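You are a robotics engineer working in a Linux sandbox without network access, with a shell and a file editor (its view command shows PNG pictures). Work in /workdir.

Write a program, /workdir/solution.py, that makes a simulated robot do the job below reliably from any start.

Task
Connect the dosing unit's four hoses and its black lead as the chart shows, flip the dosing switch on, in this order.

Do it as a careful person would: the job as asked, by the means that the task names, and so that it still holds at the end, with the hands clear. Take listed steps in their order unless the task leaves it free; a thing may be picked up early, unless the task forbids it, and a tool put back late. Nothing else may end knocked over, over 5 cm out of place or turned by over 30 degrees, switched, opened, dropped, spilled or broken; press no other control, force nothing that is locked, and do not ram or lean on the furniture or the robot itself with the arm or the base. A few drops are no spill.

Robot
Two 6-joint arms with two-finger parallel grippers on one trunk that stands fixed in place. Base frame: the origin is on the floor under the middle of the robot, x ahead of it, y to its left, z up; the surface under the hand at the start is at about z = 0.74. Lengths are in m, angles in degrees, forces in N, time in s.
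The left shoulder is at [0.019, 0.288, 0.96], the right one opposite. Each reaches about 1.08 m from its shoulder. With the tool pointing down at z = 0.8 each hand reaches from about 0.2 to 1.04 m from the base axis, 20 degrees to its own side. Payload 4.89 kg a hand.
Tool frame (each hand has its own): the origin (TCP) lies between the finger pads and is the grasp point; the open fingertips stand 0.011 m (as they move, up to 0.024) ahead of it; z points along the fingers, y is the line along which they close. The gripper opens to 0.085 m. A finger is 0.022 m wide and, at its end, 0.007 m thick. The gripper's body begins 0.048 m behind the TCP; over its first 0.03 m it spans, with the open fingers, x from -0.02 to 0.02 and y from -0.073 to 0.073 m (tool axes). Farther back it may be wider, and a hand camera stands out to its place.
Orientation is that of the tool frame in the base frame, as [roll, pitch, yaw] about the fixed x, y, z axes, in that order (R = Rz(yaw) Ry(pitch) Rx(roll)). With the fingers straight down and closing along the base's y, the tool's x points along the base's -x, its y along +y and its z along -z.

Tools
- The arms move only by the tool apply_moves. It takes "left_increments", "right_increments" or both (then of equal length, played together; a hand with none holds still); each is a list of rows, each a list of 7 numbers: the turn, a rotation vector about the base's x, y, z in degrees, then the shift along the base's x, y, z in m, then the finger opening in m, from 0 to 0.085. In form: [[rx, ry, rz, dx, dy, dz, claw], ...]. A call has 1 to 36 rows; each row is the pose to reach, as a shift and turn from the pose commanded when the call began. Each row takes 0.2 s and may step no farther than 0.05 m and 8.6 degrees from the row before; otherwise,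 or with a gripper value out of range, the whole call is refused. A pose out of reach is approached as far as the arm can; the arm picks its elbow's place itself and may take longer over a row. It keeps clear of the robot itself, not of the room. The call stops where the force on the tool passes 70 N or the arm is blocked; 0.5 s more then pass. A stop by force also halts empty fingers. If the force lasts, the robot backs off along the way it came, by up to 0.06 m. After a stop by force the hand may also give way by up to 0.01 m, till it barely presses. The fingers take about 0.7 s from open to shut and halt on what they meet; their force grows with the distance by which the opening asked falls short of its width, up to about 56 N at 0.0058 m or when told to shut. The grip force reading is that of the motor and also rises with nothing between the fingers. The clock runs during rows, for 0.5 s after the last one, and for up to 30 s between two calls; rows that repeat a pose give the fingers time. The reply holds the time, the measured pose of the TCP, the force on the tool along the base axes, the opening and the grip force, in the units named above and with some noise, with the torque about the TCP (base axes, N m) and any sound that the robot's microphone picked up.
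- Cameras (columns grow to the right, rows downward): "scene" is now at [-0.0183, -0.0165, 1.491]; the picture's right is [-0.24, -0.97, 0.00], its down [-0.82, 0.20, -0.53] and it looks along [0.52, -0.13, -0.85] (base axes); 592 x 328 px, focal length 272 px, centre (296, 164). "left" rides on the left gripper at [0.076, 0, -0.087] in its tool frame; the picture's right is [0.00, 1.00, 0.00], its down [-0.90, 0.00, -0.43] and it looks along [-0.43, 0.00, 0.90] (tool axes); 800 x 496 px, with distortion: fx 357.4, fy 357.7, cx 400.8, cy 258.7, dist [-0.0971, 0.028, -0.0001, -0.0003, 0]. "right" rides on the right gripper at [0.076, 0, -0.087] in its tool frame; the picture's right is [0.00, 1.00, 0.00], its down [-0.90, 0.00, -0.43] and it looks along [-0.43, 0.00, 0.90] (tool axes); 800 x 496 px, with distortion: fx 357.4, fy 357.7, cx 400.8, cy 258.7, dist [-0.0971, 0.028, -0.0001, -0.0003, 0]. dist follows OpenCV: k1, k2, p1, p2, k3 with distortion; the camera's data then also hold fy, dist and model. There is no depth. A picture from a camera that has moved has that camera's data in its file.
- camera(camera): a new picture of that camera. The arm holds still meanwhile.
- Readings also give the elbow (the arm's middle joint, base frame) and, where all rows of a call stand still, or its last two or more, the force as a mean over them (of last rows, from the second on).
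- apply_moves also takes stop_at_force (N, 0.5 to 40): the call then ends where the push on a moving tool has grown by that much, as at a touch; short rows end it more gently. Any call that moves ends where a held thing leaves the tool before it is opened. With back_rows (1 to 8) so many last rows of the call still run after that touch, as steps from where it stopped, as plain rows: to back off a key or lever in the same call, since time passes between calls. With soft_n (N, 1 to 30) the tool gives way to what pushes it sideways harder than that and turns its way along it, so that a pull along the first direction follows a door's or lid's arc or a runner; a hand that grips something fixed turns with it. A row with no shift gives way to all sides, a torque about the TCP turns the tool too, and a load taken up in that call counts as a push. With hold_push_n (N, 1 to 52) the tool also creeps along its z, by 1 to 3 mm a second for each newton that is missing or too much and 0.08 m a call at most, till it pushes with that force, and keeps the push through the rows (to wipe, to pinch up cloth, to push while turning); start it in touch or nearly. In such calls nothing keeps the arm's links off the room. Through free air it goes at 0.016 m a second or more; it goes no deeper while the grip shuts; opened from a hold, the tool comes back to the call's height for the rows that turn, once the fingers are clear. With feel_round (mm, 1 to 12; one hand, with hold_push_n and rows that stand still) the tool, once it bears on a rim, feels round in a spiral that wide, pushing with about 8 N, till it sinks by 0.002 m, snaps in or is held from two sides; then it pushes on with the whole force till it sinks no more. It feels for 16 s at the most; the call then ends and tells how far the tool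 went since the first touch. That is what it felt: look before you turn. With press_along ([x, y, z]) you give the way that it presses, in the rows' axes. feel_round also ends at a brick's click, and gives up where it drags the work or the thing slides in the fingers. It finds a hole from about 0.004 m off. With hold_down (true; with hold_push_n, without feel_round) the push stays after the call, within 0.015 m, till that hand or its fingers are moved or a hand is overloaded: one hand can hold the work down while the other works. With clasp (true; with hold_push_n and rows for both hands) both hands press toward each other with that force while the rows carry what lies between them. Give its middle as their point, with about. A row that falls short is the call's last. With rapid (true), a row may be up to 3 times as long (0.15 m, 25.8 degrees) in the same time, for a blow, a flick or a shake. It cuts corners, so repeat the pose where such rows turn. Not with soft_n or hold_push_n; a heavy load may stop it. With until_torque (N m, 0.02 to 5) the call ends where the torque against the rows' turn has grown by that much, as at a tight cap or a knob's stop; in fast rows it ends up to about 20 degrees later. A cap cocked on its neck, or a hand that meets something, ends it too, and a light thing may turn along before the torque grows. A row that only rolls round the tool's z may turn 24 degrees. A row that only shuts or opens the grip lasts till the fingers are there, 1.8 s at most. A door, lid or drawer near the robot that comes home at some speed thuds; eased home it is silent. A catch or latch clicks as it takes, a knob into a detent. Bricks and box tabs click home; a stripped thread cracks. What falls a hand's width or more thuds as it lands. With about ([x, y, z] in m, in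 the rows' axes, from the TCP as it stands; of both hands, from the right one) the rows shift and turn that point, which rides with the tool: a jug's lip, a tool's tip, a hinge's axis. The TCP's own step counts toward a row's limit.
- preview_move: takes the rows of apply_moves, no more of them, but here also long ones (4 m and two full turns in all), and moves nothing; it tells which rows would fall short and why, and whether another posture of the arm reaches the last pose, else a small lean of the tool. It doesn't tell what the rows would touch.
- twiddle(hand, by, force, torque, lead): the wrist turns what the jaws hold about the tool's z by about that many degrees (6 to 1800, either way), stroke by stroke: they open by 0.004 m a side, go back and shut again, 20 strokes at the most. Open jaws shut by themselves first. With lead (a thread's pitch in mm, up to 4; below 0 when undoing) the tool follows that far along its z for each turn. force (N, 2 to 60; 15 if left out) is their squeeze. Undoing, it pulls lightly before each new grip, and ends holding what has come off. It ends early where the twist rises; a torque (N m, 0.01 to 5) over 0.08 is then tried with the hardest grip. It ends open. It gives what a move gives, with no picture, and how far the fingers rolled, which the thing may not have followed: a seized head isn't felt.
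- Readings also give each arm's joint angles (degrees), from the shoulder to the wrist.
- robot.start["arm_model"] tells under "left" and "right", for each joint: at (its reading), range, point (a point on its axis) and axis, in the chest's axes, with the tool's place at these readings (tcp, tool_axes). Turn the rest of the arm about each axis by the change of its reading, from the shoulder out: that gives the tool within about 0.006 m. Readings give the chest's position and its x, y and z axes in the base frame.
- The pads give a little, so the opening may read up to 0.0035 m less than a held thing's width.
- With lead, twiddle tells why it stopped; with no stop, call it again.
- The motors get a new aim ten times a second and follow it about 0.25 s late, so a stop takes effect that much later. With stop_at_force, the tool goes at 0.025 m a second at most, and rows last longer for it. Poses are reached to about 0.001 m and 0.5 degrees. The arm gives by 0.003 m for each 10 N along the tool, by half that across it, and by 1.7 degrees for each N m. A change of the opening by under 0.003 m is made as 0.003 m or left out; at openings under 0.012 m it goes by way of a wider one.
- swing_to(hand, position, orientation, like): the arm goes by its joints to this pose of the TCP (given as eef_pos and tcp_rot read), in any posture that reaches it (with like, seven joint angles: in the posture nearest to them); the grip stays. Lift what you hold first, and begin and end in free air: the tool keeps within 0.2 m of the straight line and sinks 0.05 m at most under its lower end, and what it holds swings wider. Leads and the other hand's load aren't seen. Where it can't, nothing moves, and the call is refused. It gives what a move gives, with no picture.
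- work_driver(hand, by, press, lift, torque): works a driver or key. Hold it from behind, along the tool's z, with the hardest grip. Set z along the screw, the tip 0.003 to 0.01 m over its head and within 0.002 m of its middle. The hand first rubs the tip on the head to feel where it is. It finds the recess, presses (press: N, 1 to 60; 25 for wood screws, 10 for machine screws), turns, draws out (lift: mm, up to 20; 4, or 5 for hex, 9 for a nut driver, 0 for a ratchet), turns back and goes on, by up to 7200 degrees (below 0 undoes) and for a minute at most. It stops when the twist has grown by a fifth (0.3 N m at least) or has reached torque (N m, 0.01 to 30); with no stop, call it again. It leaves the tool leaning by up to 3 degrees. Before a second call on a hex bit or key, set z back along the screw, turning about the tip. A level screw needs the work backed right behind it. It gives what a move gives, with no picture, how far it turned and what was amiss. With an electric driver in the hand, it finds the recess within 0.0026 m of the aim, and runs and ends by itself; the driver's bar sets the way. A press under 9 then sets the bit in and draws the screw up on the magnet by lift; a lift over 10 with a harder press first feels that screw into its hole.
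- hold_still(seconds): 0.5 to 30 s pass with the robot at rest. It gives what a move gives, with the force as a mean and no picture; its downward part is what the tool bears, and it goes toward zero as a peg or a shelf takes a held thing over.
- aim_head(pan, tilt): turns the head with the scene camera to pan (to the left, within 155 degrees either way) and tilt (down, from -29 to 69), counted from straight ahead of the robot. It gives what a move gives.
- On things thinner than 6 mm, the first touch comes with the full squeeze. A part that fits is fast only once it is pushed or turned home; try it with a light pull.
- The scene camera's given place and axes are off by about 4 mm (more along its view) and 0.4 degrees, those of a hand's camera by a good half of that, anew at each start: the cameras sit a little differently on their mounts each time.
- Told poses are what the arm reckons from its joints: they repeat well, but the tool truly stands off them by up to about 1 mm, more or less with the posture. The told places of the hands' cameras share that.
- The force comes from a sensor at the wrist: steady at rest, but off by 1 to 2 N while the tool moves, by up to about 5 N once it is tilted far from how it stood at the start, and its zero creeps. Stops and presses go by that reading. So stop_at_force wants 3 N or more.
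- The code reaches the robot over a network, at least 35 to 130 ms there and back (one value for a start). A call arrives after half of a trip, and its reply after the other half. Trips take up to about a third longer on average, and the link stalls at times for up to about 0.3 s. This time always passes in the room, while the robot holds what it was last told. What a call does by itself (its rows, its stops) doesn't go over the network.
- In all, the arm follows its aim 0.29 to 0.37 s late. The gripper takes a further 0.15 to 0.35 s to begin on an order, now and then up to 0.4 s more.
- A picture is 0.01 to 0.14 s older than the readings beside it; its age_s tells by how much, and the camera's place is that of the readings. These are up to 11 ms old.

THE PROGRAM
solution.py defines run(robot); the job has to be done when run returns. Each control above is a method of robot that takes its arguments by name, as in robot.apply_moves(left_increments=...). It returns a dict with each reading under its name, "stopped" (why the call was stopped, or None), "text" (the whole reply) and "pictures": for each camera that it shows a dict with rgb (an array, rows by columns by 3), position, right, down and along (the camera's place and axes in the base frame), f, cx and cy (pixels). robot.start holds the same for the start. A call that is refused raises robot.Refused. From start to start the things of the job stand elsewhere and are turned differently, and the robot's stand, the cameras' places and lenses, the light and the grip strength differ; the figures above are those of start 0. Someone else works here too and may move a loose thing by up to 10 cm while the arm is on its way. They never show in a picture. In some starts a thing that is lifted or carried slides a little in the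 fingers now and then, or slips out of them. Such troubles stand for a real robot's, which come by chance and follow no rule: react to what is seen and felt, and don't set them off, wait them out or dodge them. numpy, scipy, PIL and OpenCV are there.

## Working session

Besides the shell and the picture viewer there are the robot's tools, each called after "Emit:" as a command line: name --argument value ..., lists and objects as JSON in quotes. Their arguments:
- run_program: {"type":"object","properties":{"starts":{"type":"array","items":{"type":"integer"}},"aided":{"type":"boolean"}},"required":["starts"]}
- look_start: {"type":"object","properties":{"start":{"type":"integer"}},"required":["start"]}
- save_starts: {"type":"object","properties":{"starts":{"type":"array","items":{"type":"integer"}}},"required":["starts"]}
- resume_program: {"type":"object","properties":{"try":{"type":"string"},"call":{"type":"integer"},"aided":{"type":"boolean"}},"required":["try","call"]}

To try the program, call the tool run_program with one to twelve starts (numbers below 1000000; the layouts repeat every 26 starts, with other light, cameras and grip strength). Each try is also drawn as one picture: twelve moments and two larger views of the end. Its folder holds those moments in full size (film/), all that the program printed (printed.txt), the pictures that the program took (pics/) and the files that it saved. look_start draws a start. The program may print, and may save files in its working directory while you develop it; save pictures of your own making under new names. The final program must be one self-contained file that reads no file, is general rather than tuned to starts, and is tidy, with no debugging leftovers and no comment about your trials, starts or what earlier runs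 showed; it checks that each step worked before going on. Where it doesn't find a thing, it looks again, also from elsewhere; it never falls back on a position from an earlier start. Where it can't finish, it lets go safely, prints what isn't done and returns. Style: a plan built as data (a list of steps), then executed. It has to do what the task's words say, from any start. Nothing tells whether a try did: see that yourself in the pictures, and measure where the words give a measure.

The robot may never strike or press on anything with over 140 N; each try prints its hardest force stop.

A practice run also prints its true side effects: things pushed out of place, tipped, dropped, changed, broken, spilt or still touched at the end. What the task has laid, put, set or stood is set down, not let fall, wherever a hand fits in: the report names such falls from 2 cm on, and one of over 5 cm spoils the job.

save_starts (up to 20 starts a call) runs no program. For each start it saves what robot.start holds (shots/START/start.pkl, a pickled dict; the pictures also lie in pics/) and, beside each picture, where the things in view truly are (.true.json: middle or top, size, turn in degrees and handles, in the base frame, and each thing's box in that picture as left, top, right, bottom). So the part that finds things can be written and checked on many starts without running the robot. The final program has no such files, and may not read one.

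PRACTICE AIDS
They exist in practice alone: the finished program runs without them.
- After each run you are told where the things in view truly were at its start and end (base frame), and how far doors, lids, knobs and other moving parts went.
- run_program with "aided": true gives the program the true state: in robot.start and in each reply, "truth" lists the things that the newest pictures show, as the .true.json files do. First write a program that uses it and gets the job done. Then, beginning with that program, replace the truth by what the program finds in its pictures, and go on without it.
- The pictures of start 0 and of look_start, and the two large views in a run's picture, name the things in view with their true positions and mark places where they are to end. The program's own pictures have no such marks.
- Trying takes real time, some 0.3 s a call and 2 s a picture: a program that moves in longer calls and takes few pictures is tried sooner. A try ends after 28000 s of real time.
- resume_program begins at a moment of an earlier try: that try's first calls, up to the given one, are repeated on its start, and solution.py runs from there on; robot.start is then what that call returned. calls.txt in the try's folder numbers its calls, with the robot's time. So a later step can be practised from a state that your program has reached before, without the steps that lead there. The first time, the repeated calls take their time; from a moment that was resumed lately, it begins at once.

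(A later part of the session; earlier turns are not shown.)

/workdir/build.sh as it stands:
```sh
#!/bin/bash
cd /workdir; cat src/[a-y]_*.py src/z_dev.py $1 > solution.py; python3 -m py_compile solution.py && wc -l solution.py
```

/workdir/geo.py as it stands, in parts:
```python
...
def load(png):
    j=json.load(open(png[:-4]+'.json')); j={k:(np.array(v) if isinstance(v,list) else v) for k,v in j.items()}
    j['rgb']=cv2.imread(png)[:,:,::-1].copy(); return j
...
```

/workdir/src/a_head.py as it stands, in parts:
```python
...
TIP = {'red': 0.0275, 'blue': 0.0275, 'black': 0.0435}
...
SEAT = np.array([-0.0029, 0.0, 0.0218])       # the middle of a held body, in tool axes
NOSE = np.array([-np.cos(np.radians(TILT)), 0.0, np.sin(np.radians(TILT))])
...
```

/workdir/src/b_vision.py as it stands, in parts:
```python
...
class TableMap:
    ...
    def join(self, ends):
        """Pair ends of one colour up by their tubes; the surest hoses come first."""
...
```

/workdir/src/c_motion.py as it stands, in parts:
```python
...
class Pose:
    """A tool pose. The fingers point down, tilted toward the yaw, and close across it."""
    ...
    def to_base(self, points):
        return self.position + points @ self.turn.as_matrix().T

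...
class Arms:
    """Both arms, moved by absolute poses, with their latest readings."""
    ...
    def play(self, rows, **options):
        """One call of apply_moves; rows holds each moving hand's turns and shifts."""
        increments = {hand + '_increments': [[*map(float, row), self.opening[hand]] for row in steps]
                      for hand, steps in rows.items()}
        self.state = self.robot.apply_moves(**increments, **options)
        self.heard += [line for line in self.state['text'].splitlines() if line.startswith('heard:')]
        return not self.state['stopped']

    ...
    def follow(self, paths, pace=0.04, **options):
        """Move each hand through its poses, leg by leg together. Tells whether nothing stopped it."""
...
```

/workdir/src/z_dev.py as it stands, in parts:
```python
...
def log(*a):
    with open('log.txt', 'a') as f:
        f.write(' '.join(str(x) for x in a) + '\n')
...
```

Emit:
resume_program --try "015_start7" --call 95

```text
start 7: the program ran to its end; ended at 483 s after 285 calls; force stops 0; side effects: dose red hose a is still touched; dose red hose b is still touched; picture: runs/022_start7/film.png
truly, at the start (base frame, m): red hose middle [0.434, 0.031, 0.744]; red coupling middle [0.409, 0.263, 0.748], turned 14.0 degrees; red coupling middle [0.457, -0.202, 0.748], turned -174.0 degrees; blue hose middle [0.329, 0.05, 0.744]; blue coupling middle [0.314, 0.283, 0.748], turned 4.0 degrees; blue coupling middle [0.343, -0.183, 0.748], turned 11.0 degrees; red hose middle [0.283, 0.025, 0.744]; red coupling middle [0.272, 0.258, 0.748], turned 4.0 degrees; red coupling middle [0.287, -0.209, 0.748], turned 177.0 degrees; blue hose middle [0.377, -0.054, 0.744]; blue coupling middle [0.359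, 0.179, 0.748], turned 18.0 degrees; blue coupling middle [0.368, -0.287, 0.748], turned 174.0 degrees; black lead middle [0.309, -0.102, 0.744]; black plug middle [0.305, 0.139, 0.748], turned 177.0 degrees; black plug middle [0.321, -0.344, 0.748], turned 2.0 degrees; dosing switch middle [0.566, -0.114, 0.857], turned to 0.0 degrees (shut 0.0, open 90.0)
truly, at the end (base frame, m): red hose middle [0.366, -0.08, 0.767]; red coupling middle [0.473, 0.047, 0.785], turned 90.0 degrees; red coupling middle [0.475, -0.205, 0.785], turned -82.0 degrees; dosing switch middle [0.566, -0.114, 0.857], turned to 0.0 degrees (shut 0.0, open 90.0); rinse aid pack middle [0.564, 0.195, 0.822], turned -90.0 degrees; detergent pack middle [0.564, 0.296, 0.822], turned -90.0 degrees; trap lid middle [0.635, -0.585, 0.756], turned 180.0 degrees
truly, parts that move: dosing switch turns from 0 (shut) to 90 (open) degrees: 0 at the start, 0 to 0 on the way, 0 at the end
```

```bash
cd /workdir && cat $(ls -d runs/* | tail -1)/log.txt
```

```text
right 0 0.1:-1 1.5:8 3.3:14 6.5:15 7.1:24 7.6:34 []
      out 7.7:19 7.7:5 7.7:-9 3.6:-7 -5.1:-1 [] 0.0167
right 10 0.1:0 1.6:8 3.6:14 6.7:14 7.8:23 9.1:31 []
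      out 9.1:16 9.1:1 9.1:-13 0.2:0 -4.7:-0 [] 0.0163
right 20 0.3:-1 1.7:5 3.6:11 7.1:13 8.4:21 9.6:29 12.8:29 ['heard: snap']
      out 13.0:15 13.0:2 13.0:-12 12.9:-27 8.5:-23 -6.3:-1 ['heard: pop'] 0.0163
right 30 -0.9:3 1.6:9 3.8:13 6.9:14 8.4:22 9.3:32 []
      out 9.3:16 9.3:-0 9.3:-15 2.0:-1 -5.1:-0 [] 0.0163
right 40 -0.7:0 1.4:6 3.5:12 6.9:12 8.7:23 9.0:32 []
      out 8.9:17 9.0:4 9.1:-13 -0.5:-0 -5.7:-0 [] 0.0163
right -10 0.0:-0 2.4:4 3.6:12 7.1:12 8.3:23 9.3:30 9.6:40 []
      out 9.7:25 9.7:10 9.7:-4 9.6:-17 -0.9:-1 -6.0:-1 [] 0.0163
right -20 -0.1:0 2.6:4 3.9:13 7.5:14 8.7:22 9.8:30 []
      out 9.9:15 10.2:1 10.2:-15 0.2:0 -5.1:-1 [] 0.0163
right -30 0.2:0 3.0:5 4.3:13 7.7:13 9.0:22 10.6:30 13.9:32 ['heard: snap']
      out 13.9:16 13.9:1 13.5:-13 13.4:-28 -0.7:1 -6.1:-0 ['heard: pop'] 0.0163
right -40 0.0:0 1.9:9 2.7:18 7.6:15 8.5:22 9.8:27 13.1:30 ['heard: snap']
      out 13.4:14 13.5:-2 13.5:-20 11.4:-29 -2.3:-0 -7.7:-0 ['heard: pop'] 0.0163
right 0 0.4:1 2.1:7 3.9:14 7.3:14 8.4:22 9.9:28 13.8:30 ['heard: snap']
      out 13.8:15 13.8:4 13.7:-11 13.6:-25 10.0:-29 -5.6:0 ['heard: pop'] 0.0163
left 0 -0.1:-0 2.5:5 5.4:7 7.6:13 9.4:18 9.6:29 13.7:27 ['heard: snap']
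      out 13.8:15 13.7:1 13.8:-14 12.6:-21 -1.1:-0 -5.9:-0 ['heard: pop'] 0.0163
left 10 -0.2:0 2.2:4 4.9:9 8.0:12 9.7:19 12.8:21 ['heard: snap']
      out 13.5:7 13.5:-8 13.4:-24 0.3:-1 -4.9:-1 ['heard: pop'] 0.0163
left 20 -0.1:0 2.8:4 6.0:6 8.1:11 9.6:19 12.6:22 ['heard: snap']
      out 13.4:4 13.4:-11 12.5:-22 -0.4:0 -5.7:-0 ['heard: pop'] 0.0163
left 30 -0.1:0 2.8:2 5.8:7 7.7:12 9.7:19 12.5:22 14.0:27 ['heard: snap']
      out 14.1:12 14.0:-0 13.7:-15 11.1:-21 -0.7:-0 -6.3:1 ['heard: pop'] 0.0163
left 40 -0.1:-0 2.0:4 2.0:4 2.0:4 2.1:4 2.1:4 2.1:3 2.1:3 2.1:4 2.1:4 2.1:3 []
      out -2.0:-0 -7.4:0 [] 0.0163
left -10 -0.3:0 2.6:4 5.1:7 7.8:11 9.1:19 11.4:22 14.0:25 ['heard: snap']
      out 14.0:11 13.9:0 13.9:-16 11.7:-22 -1.4:-0 -6.6:-0 ['heard: pop'] 0.0163
left -20 -0.4:1 2.7:6 4.9:9 7.9:11 9.4:18 11.7:23 14.1:26 ['heard: snap']
      out 14.1:14 14.1:1 13.9:-12 12.3:-21 -1.0:0 -5.9:-0 ['heard: pop'] 0.0163
left -30 0.2:0 3.1:4 6.0:7 8.3:13 9.7:19 11.8:23 14.1:27 ['heard: snap']
      out 14.1:14 14.0:1 13.9:-13 12.8:-20 -0.7:0 -5.9:-0 ['heard: pop'] 0.0163
left -40 0.2:-0 3.2:5 6.2:7 8.1:12 9.9:20 12.4:22 ['heard: snap']
      out 13.4:6 13.4:-7 13.3:-22 -0.1:0 -4.1:-0 ['heard: pop'] 0.0163
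left 0 0.3:0 2.6:5 5.7:7 8.0:12 9.2:20 12.3:23 14.1:28 ['heard: snap']
      out 14.0:15 14.0:2 13.9:-14 11.9:-22 -1.0:-0 -6.1:-0 ['heard: pop'] 0.0163
```

```bash
cd /workdir && cat > exp5.py <<'EOF'
def cycle(a,hand,f,limit,twist,fz=0,fy=0,step=0.003,pull=True):
    T=SEAT + TIP['red'] * NOSE
    a.follow({hand:[f]},0.01); a.follow({hand:[f]},0.01)
    zero=a.force(hand); a.heard.clear(); out=[]; r=0; n=0
    for k in range(22):
        pose, force = a.pose(hand), a.force(hand) - zero
        tip = pose.to_base(T)
        if k: out.append('%.1f:%.0f'%((tip-f.to_base(T))[0]*1000-6,-force[0])+('(%d)'%r if r else ''))
        if a.heard: break
        if -force[0] > limit-4: n+=1
        if n>(5 if twist else 1): break
        if -force[0]>17 and twist: r=r+twist
        goal=Rotation.from_euler('x',r,degrees=True)*f.turn
        turn = Rotation.from_rotvec(0.8 * (goal * pose.turn.inv()).as_rotvec())
        lever = pose.position - tip
        shift = np.array([min(step,(limit+force[0])/2700) if k else 0.006, 0.6 * (force[1]-fy) / 6700, 0.6 * (force[2]-fz) / 4000]) + turn.apply(lever) - lever
        a.play({hand: [[*turn.as_rotvec(degrees=True), *shift]]})
    log(hand,'tw',twist,'fz',fz,'fy',fy,' '.join(out),np.round((tip-f.to_base(T))[1:]*1000,1),a.heard)
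    for k in range(10):
        a.play({hand: [[0,0,0,-0.006,0,0]]})
        if (a.pose(hand).to_base(T)-f.to_base(T))[0]*1000-6<-4: break
def run(robot):
    a=Arms(robot); a.opening=dict(left=0.0,right=0.0)
    f=Pose(a.pose('right').position-0.0005*Y,0,23,0)
    for tw,fz,fy in [(0,0,0),(5,0,0),(0,0,0),(0,-5,0),(0,5,0),(0,0,5),(0,0,-5),(-5,0,0),(5,0,0),(0,0,0)]:
        cycle(a,'right',f,36,tw,fz,fy)
EOF
./build.sh exp5.py
```

```text
804 solution.py
```

Emit:
resume_program --try "015_start7" --call 95

```text
start 7: the program ran to its end; ended at 344 s after 136 calls; force stops 0; side effects: dose red hose a is still touched; dose red hose b is still touched; picture: runs/023_start7/film.png
truly, at the start (base frame, m): red hose middle [0.434, 0.031, 0.744]; red coupling middle [0.409, 0.263, 0.748], turned 14.0 degrees; red coupling middle [0.457, -0.202, 0.748], turned -174.0 degrees; blue hose middle [0.329, 0.05, 0.744]; blue coupling middle [0.314, 0.283, 0.748], turned 4.0 degrees; blue coupling middle [0.343, -0.183, 0.748], turned 11.0 degrees; red hose middle [0.283, 0.025, 0.744]; red coupling middle [0.272, 0.258, 0.748], turned 4.0 degrees; red coupling middle [0.287, -0.209, 0.748], turned 177.0 degrees; blue hose middle [0.377, -0.054, 0.744]; blue coupling middle [0.359, 0.179, 0.748], turned 18.0 degrees; blue coupling middle [0.368, -0.287, 0.748], turned 174.0 degrees; black lead middle [0.309, -0.102, 0.744]; black plug middle [0.305, 0.139, 0.748], turned 177.0 degrees; black plug middle [0.321, -0.344, 0.748], turned 2.0 degrees; dosing switch middle [0.566, -0.114, 0.857], turned to 0.0 degrees (shut 0.0, open 90.0)
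truly, at the end (base frame, m): red hose middle [0.363, -0.08, 0.766]; red coupling middle [0.474, 0.046, 0.784], turned 72.0 degrees; red coupling middle [0.469, -0.204, 0.785], turned -77.0 degrees; dosing switch middle [0.566, -0.114, 0.857], turned to 0.0 degrees (shut 0.0, open 90.0); rinse aid pack middle [0.564, 0.195, 0.822], turned -90.0 degrees; detergent pack middle [0.564, 0.296, 0.822], turned -90.0 degrees; trap lid middle [0.635, -0.585, 0.756], turned 180.0 degrees
truly, parts that move: dosing switch turns from 0 (shut) to 90 (open) degrees: 0 at the start, 0 to 0 on the way, 0 at the end
```

```bash
cd /workdir && cat $(ls -d runs/* | tail -1)/log.txt
```

```text
right tw 0 fz 0 fy 0 0.4:0 1.4:5 2.6:10 5.3:9 6.2:14 6.4:22 7.5:29 7.7:34 7.7:35 [-0.  -1.4] []
right tw 5 fz 0 fy 0 -0.2:-0 1.2:4 1.6:11 5.2:9 6.6:12 7.6:21 8.8:24(5) 10.6:26(10) 12.6:29(15) [0.2 0.3] ['heard: snap']
right tw 0 fz 0 fy 0 -1.2:3 -1.2:12 -1.1:21 -1.2:29 -1.1:34 -1.2:37 [ 0.1 -0.8] []
right tw 0 fz -5 fy 0 -1.3:4 -1.3:12 -1.2:21 -1.2:29 -1.3:35 -1.2:34 [ 0.8 -0.4] []
right tw 0 fz 5 fy 0 -1.3:4 -1.3:13 -1.3:22 -1.0:30 -0.7:35 -0.6:37 [-0.4 -4.2] []
right tw 0 fz 0 fy 5 1.1:0 1.8:6 2.1:14 6.2:9 7.3:15 8.2:20 8.9:25 9.4:32 11.8:30 13.4:30 [-0.3 -0.1] ['heard: snap']
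right tw 0 fz 0 fy -5 -0.9:3 -1.0:13 -0.9:19 -0.9:28 -0.7:36 -0.9:36 [ 0.5 -1.5] []
right tw -5 fz 0 fy 0 -0.7:3 -0.7:10 -0.8:18 -0.7:27(-5) -0.5:36(-10) -0.4:36(-15) -0.5:37(-20) -0.2:36(-25) -0.5:38(-30) -0.3:36(-35) [ 1.7 -0.4] []
right tw 5 fz 0 fy 0 0.1:1 -0.0:9 0.0:18 -0.1:26(5) -0.1:33(10) 0.0:36(15) 0.3:36(20) 0.3:36(25) 0.2:38(30) 0.6:34(35) [-2.1  0.7] []
right tw 0 fz 0 fy 0 -0.6:0 0.5:6 0.6:15 0.5:23 0.6:31 0.6:34 0.6:36 [ 0.3 -0.4] []
```

```bash
cd /workdir && cat > t7.py <<'EOF'
import json,glob,numpy as np
for s in range(26):
    T={}
    for f in glob.glob(f'shots/{s}/pics/*.true.json'):
        th=json.load(open(f))['things']
        if len(th)>len(T): T=th
    sw=[t for t in T if t['name']=='dosing switch'][0]['pivot']; fx=sw[0]-0.061; y=sw[1]
    out=[]
    for t in T:
        if 'corners' in t and ('hose' in t['name'] or 'lead' in t['name']):
            c=sorted(t['corners'][:2],key=lambda p:p[1])
            out.append((fx-c[1][0],'%s R(%.2f,%.2f) L(%.2f,%.3f)'%(t['name'][:3],c[0][1]-y,fx-c[0][0],c[1][1]-y,fx-c[1][0])))
    print(s,'%.3f %.2f'%(fx,y),' | '.join(o for _,o in sorted(out)))
EOF
python3 t7.py
```

```text
0 0.504 -0.16 red R(-0.10,0.09) L(-0.10,0.093) | blu R(-0.08,0.07) L(0.34,0.097) | blu R(-0.21,0.17) L(-0.21,0.169) | red R(-0.00,0.20) L(-0.00,0.197) | bla R(-0.11,0.22) L(0.31,0.244)
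1 0.504 -0.11 red R(-0.01,0.07) L(0.40,0.104) | blu R(-0.12,0.03) L(0.29,0.113) | blu R(-0.03,0.15) L(0.39,0.184) | bla R(-0.19,0.24) L(-0.19,0.239) | red R(-0.16,0.20) L(0.25,0.264)
2 0.504 -0.11 red R(-0.03,0.05) L(0.39,0.049) | blu R(-0.02,0.17) L(0.40,0.161) | blu R(-0.18,0.18) L(-0.18,0.176) | red R(-0.08,0.18) L(0.34,0.199) | bla R(-0.07,0.25) L(0.35,0.254)
3 0.504 -0.11 red R(-0.09,0.05) L(0.33,0.043) | blu R(-0.02,0.06) L(0.40,0.083) | blu R(-0.22,0.12) L(-0.22,0.118) | red R(-0.10,0.15) L(-0.10,0.149) | bla R(-0.04,0.25) L(-0.04,0.248)
4 0.504 -0.11 blu R(-0.05,0.04) L(-0.05,0.040) | red R(0.04,0.04) L(0.46,0.049) | blu R(-0.22,0.08) L(0.20,0.091) | red R(-0.03,0.24) L(-0.03,0.245) | bla R(-0.14,0.18) L(0.27,0.262)
5 0.554 -0.06 red R(-0.05,0.04) L(0.37,0.033) | blu R(-0.14,0.05) L(0.27,0.108) | blu R(-0.02,0.14) L(0.40,0.142) | red R(-0.18,0.19) L(0.24,0.192) | bla R(-0.18,0.23) L(0.24,0.238)
6 0.504 -0.11 red R(0.03,0.03) L(0.45,0.074) | blu R(-0.08,0.12) L(0.34,0.109) | blu R(-0.05,0.16) L(0.37,0.190) | red R(-0.19,0.18) L(0.23,0.228) | bla R(-0.14,0.24) L(0.29,0.245)
7 0.504 -0.11 red R(-0.06,0.05) L(0.35,0.092) | blu R(-0.15,0.13) L(0.27,0.141) | blu R(-0.05,0.16) L(0.37,0.189) | bla R(-0.20,0.18) L(0.22,0.200) | red R(-0.07,0.22) L(0.35,0.231)
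8 0.604 -0.11 blu R(-0.09,0.06) L(-0.09,0.060) | red R(0.04,0.03) L(0.45,0.086) | blu R(-0.20,0.16) L(-0.20,0.163) | red R(-0.05,0.17) L(0.37,0.178) | bla R(-0.15,0.23) L(-0.15,0.232)
9 0.554 -0.06 blu R(0.00,0.03) L(0.42,0.053) | red R(-0.07,0.08) L(-0.07,0.083) | blu R(-0.15,0.05) L(0.27,0.094) | red R(-0.12,0.17) L(0.30,0.177) | bla R(-0.20,0.20) L(0.22,0.219)
10 0.504 -0.11 blu R(-0.17,0.05) L(0.25,0.104) | red R(-0.09,0.13) L(0.33,0.117) | blu R(0.01,0.17) L(0.01,0.175) | red R(-0.20,0.15) L(0.22,0.189) | bla R(-0.19,0.25) L(0.23,0.250)
11 0.504 -0.06 red R(0.03,0.07) L(0.03,0.074) | blu R(-0.20,0.11) L(-0.20,0.113) | blu R(-0.06,0.02) L(0.34,0.150) | red R(-0.03,0.16) L(-0.03,0.164) | bla R(-0.14,0.24) L(0.28,0.243)
12 0.554 -0.16 blu R(-0.17,0.07) L(0.24,0.120) | blu R(0.04,0.15) L(0.04,0.145) | red R(-0.08,0.17) L(-0.08,0.165) | red R(-0.08,0.20) L(-0.08,0.204) | bla R(-0.17,0.24) L(-0.17,0.240)
13 0.554 -0.21 blu R(0.04,0.03) L(0.46,0.031) | red R(-0.06,0.05) L(0.36,0.079) | blu R(-0.17,0.07) L(0.25,0.114) | red R(-0.04,0.14) L(0.37,0.230) | bla R(-0.19,0.25) L(-0.19,0.247)
14 0.554 -0.16 red R(0.02,0.03) L(0.44,0.027) | red R(-0.06,0.05) L(0.35,0.096) | blu R(-0.16,0.11) L(0.26,0.101) | blu R(-0.02,0.16) L(0.41,0.166) | bla R(-0.11,0.17) L(0.31,0.189)
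15 0.504 -0.21 red R(-0.08,0.02) L(0.34,0.028) | blu R(-0.15,0.03) L(0.27,0.042) | blu R(0.07,0.03) L(0.47,0.132) | red R(-0.11,0.14) L(-0.11,0.136) | bla R(-0.13,0.24) L(0.29,0.241)
16 0.504 -0.16 red R(-0.10,0.03) L(0.32,0.078) | blu R(-0.13,0.08) L(0.29,0.118) | blu R(-0.05,0.13) L(0.37,0.132) | red R(-0.14,0.16) L(0.28,0.186) | bla R(-0.17,0.22) L(0.25,0.227)
17 0.604 -0.11 red R(-0.05,0.01) L(0.37,0.025) | blu R(-0.01,0.08) L(0.41,0.103) | blu R(-0.14,0.09) L(0.28,0.114) | red R(-0.01,0.20) L(-0.01,0.203) | bla R(-0.14,0.15) L(0.27,0.215)
18 0.604 -0.06 red R(-0.07,0.02) L(0.35,0.026) | blu R(-0.22,0.10) L(-0.22,0.102) | blu R(0.02,0.17) L(0.44,0.175) | red R(-0.10,0.19) L(-0.10,0.194) | bla R(-0.10,0.24) L(0.32,0.243)
19 0.554 -0.11 red R(0.03,0.04) L(0.45,0.053) | blu R(-0.17,0.06) L(-0.17,0.062) | red R(-0.15,0.14) L(0.27,0.170) | blu R(-0.03,0.17) L(0.39,0.205) | bla R(-0.17,0.25) L(-0.17,0.250)
20 0.504 -0.11 red R(-0.09,0.05) L(-0.09,0.051) | blu R(-0.06,0.12) L(-0.06,0.116) | blu R(-0.00,0.15) L(-0.00,0.148) | red R(-0.09,0.19) L(0.33,0.194) | bla R(-0.19,0.21) L(0.23,0.225)
21 0.504 -0.11 red R(-0.03,0.02) L(0.39,0.050) | red R(-0.10,0.17) L(0.32,0.182) | blu R(0.09,0.18) L(0.09,0.183) | blu R(-0.16,0.13) L(0.23,0.215) | bla R(-0.17,0.23) L(0.25,0.223)
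22 0.504 -0.11 red R(-0.01,0.05) L(-0.01,0.050) | blu R(-0.18,0.09) L(-0.18,0.089) | red R(-0.09,0.18) L(-0.09,0.179) | blu R(-0.00,0.10) L(0.40,0.214) | bla R(-0.16,0.22) L(0.26,0.244)
23 0.554 -0.16 red R(-0.01,0.08) L(-0.01,0.084) | blu R(-0.19,0.05) L(0.22,0.105) | blu R(0.01,0.13) L(0.43,0.155) | red R(-0.06,0.20) L(-0.06,0.201) | bla R(-0.12,0.24) L(0.30,0.245)
24 0.554 -0.06 red R(-0.06,0.03) L(0.36,0.061) | blu R(-0.20,0.05) L(0.22,0.089) | blu R(0.03,0.02) L(0.43,0.130) | red R(-0.03,0.16) L(0.39,0.218) | bla R(-0.14,0.23) L(0.29,0.230)
25 0.554 -0.11 red R(-0.03,0.06) L(-0.03,0.058) | blu R(-0.15,0.17) L(-0.15,0.174) | blu R(-0.04,0.15) L(0.38,0.213) | red R(-0.07,0.21) L(0.35,0.236) | bla R(-0.16,0.25) L(0.26,0.252)
```

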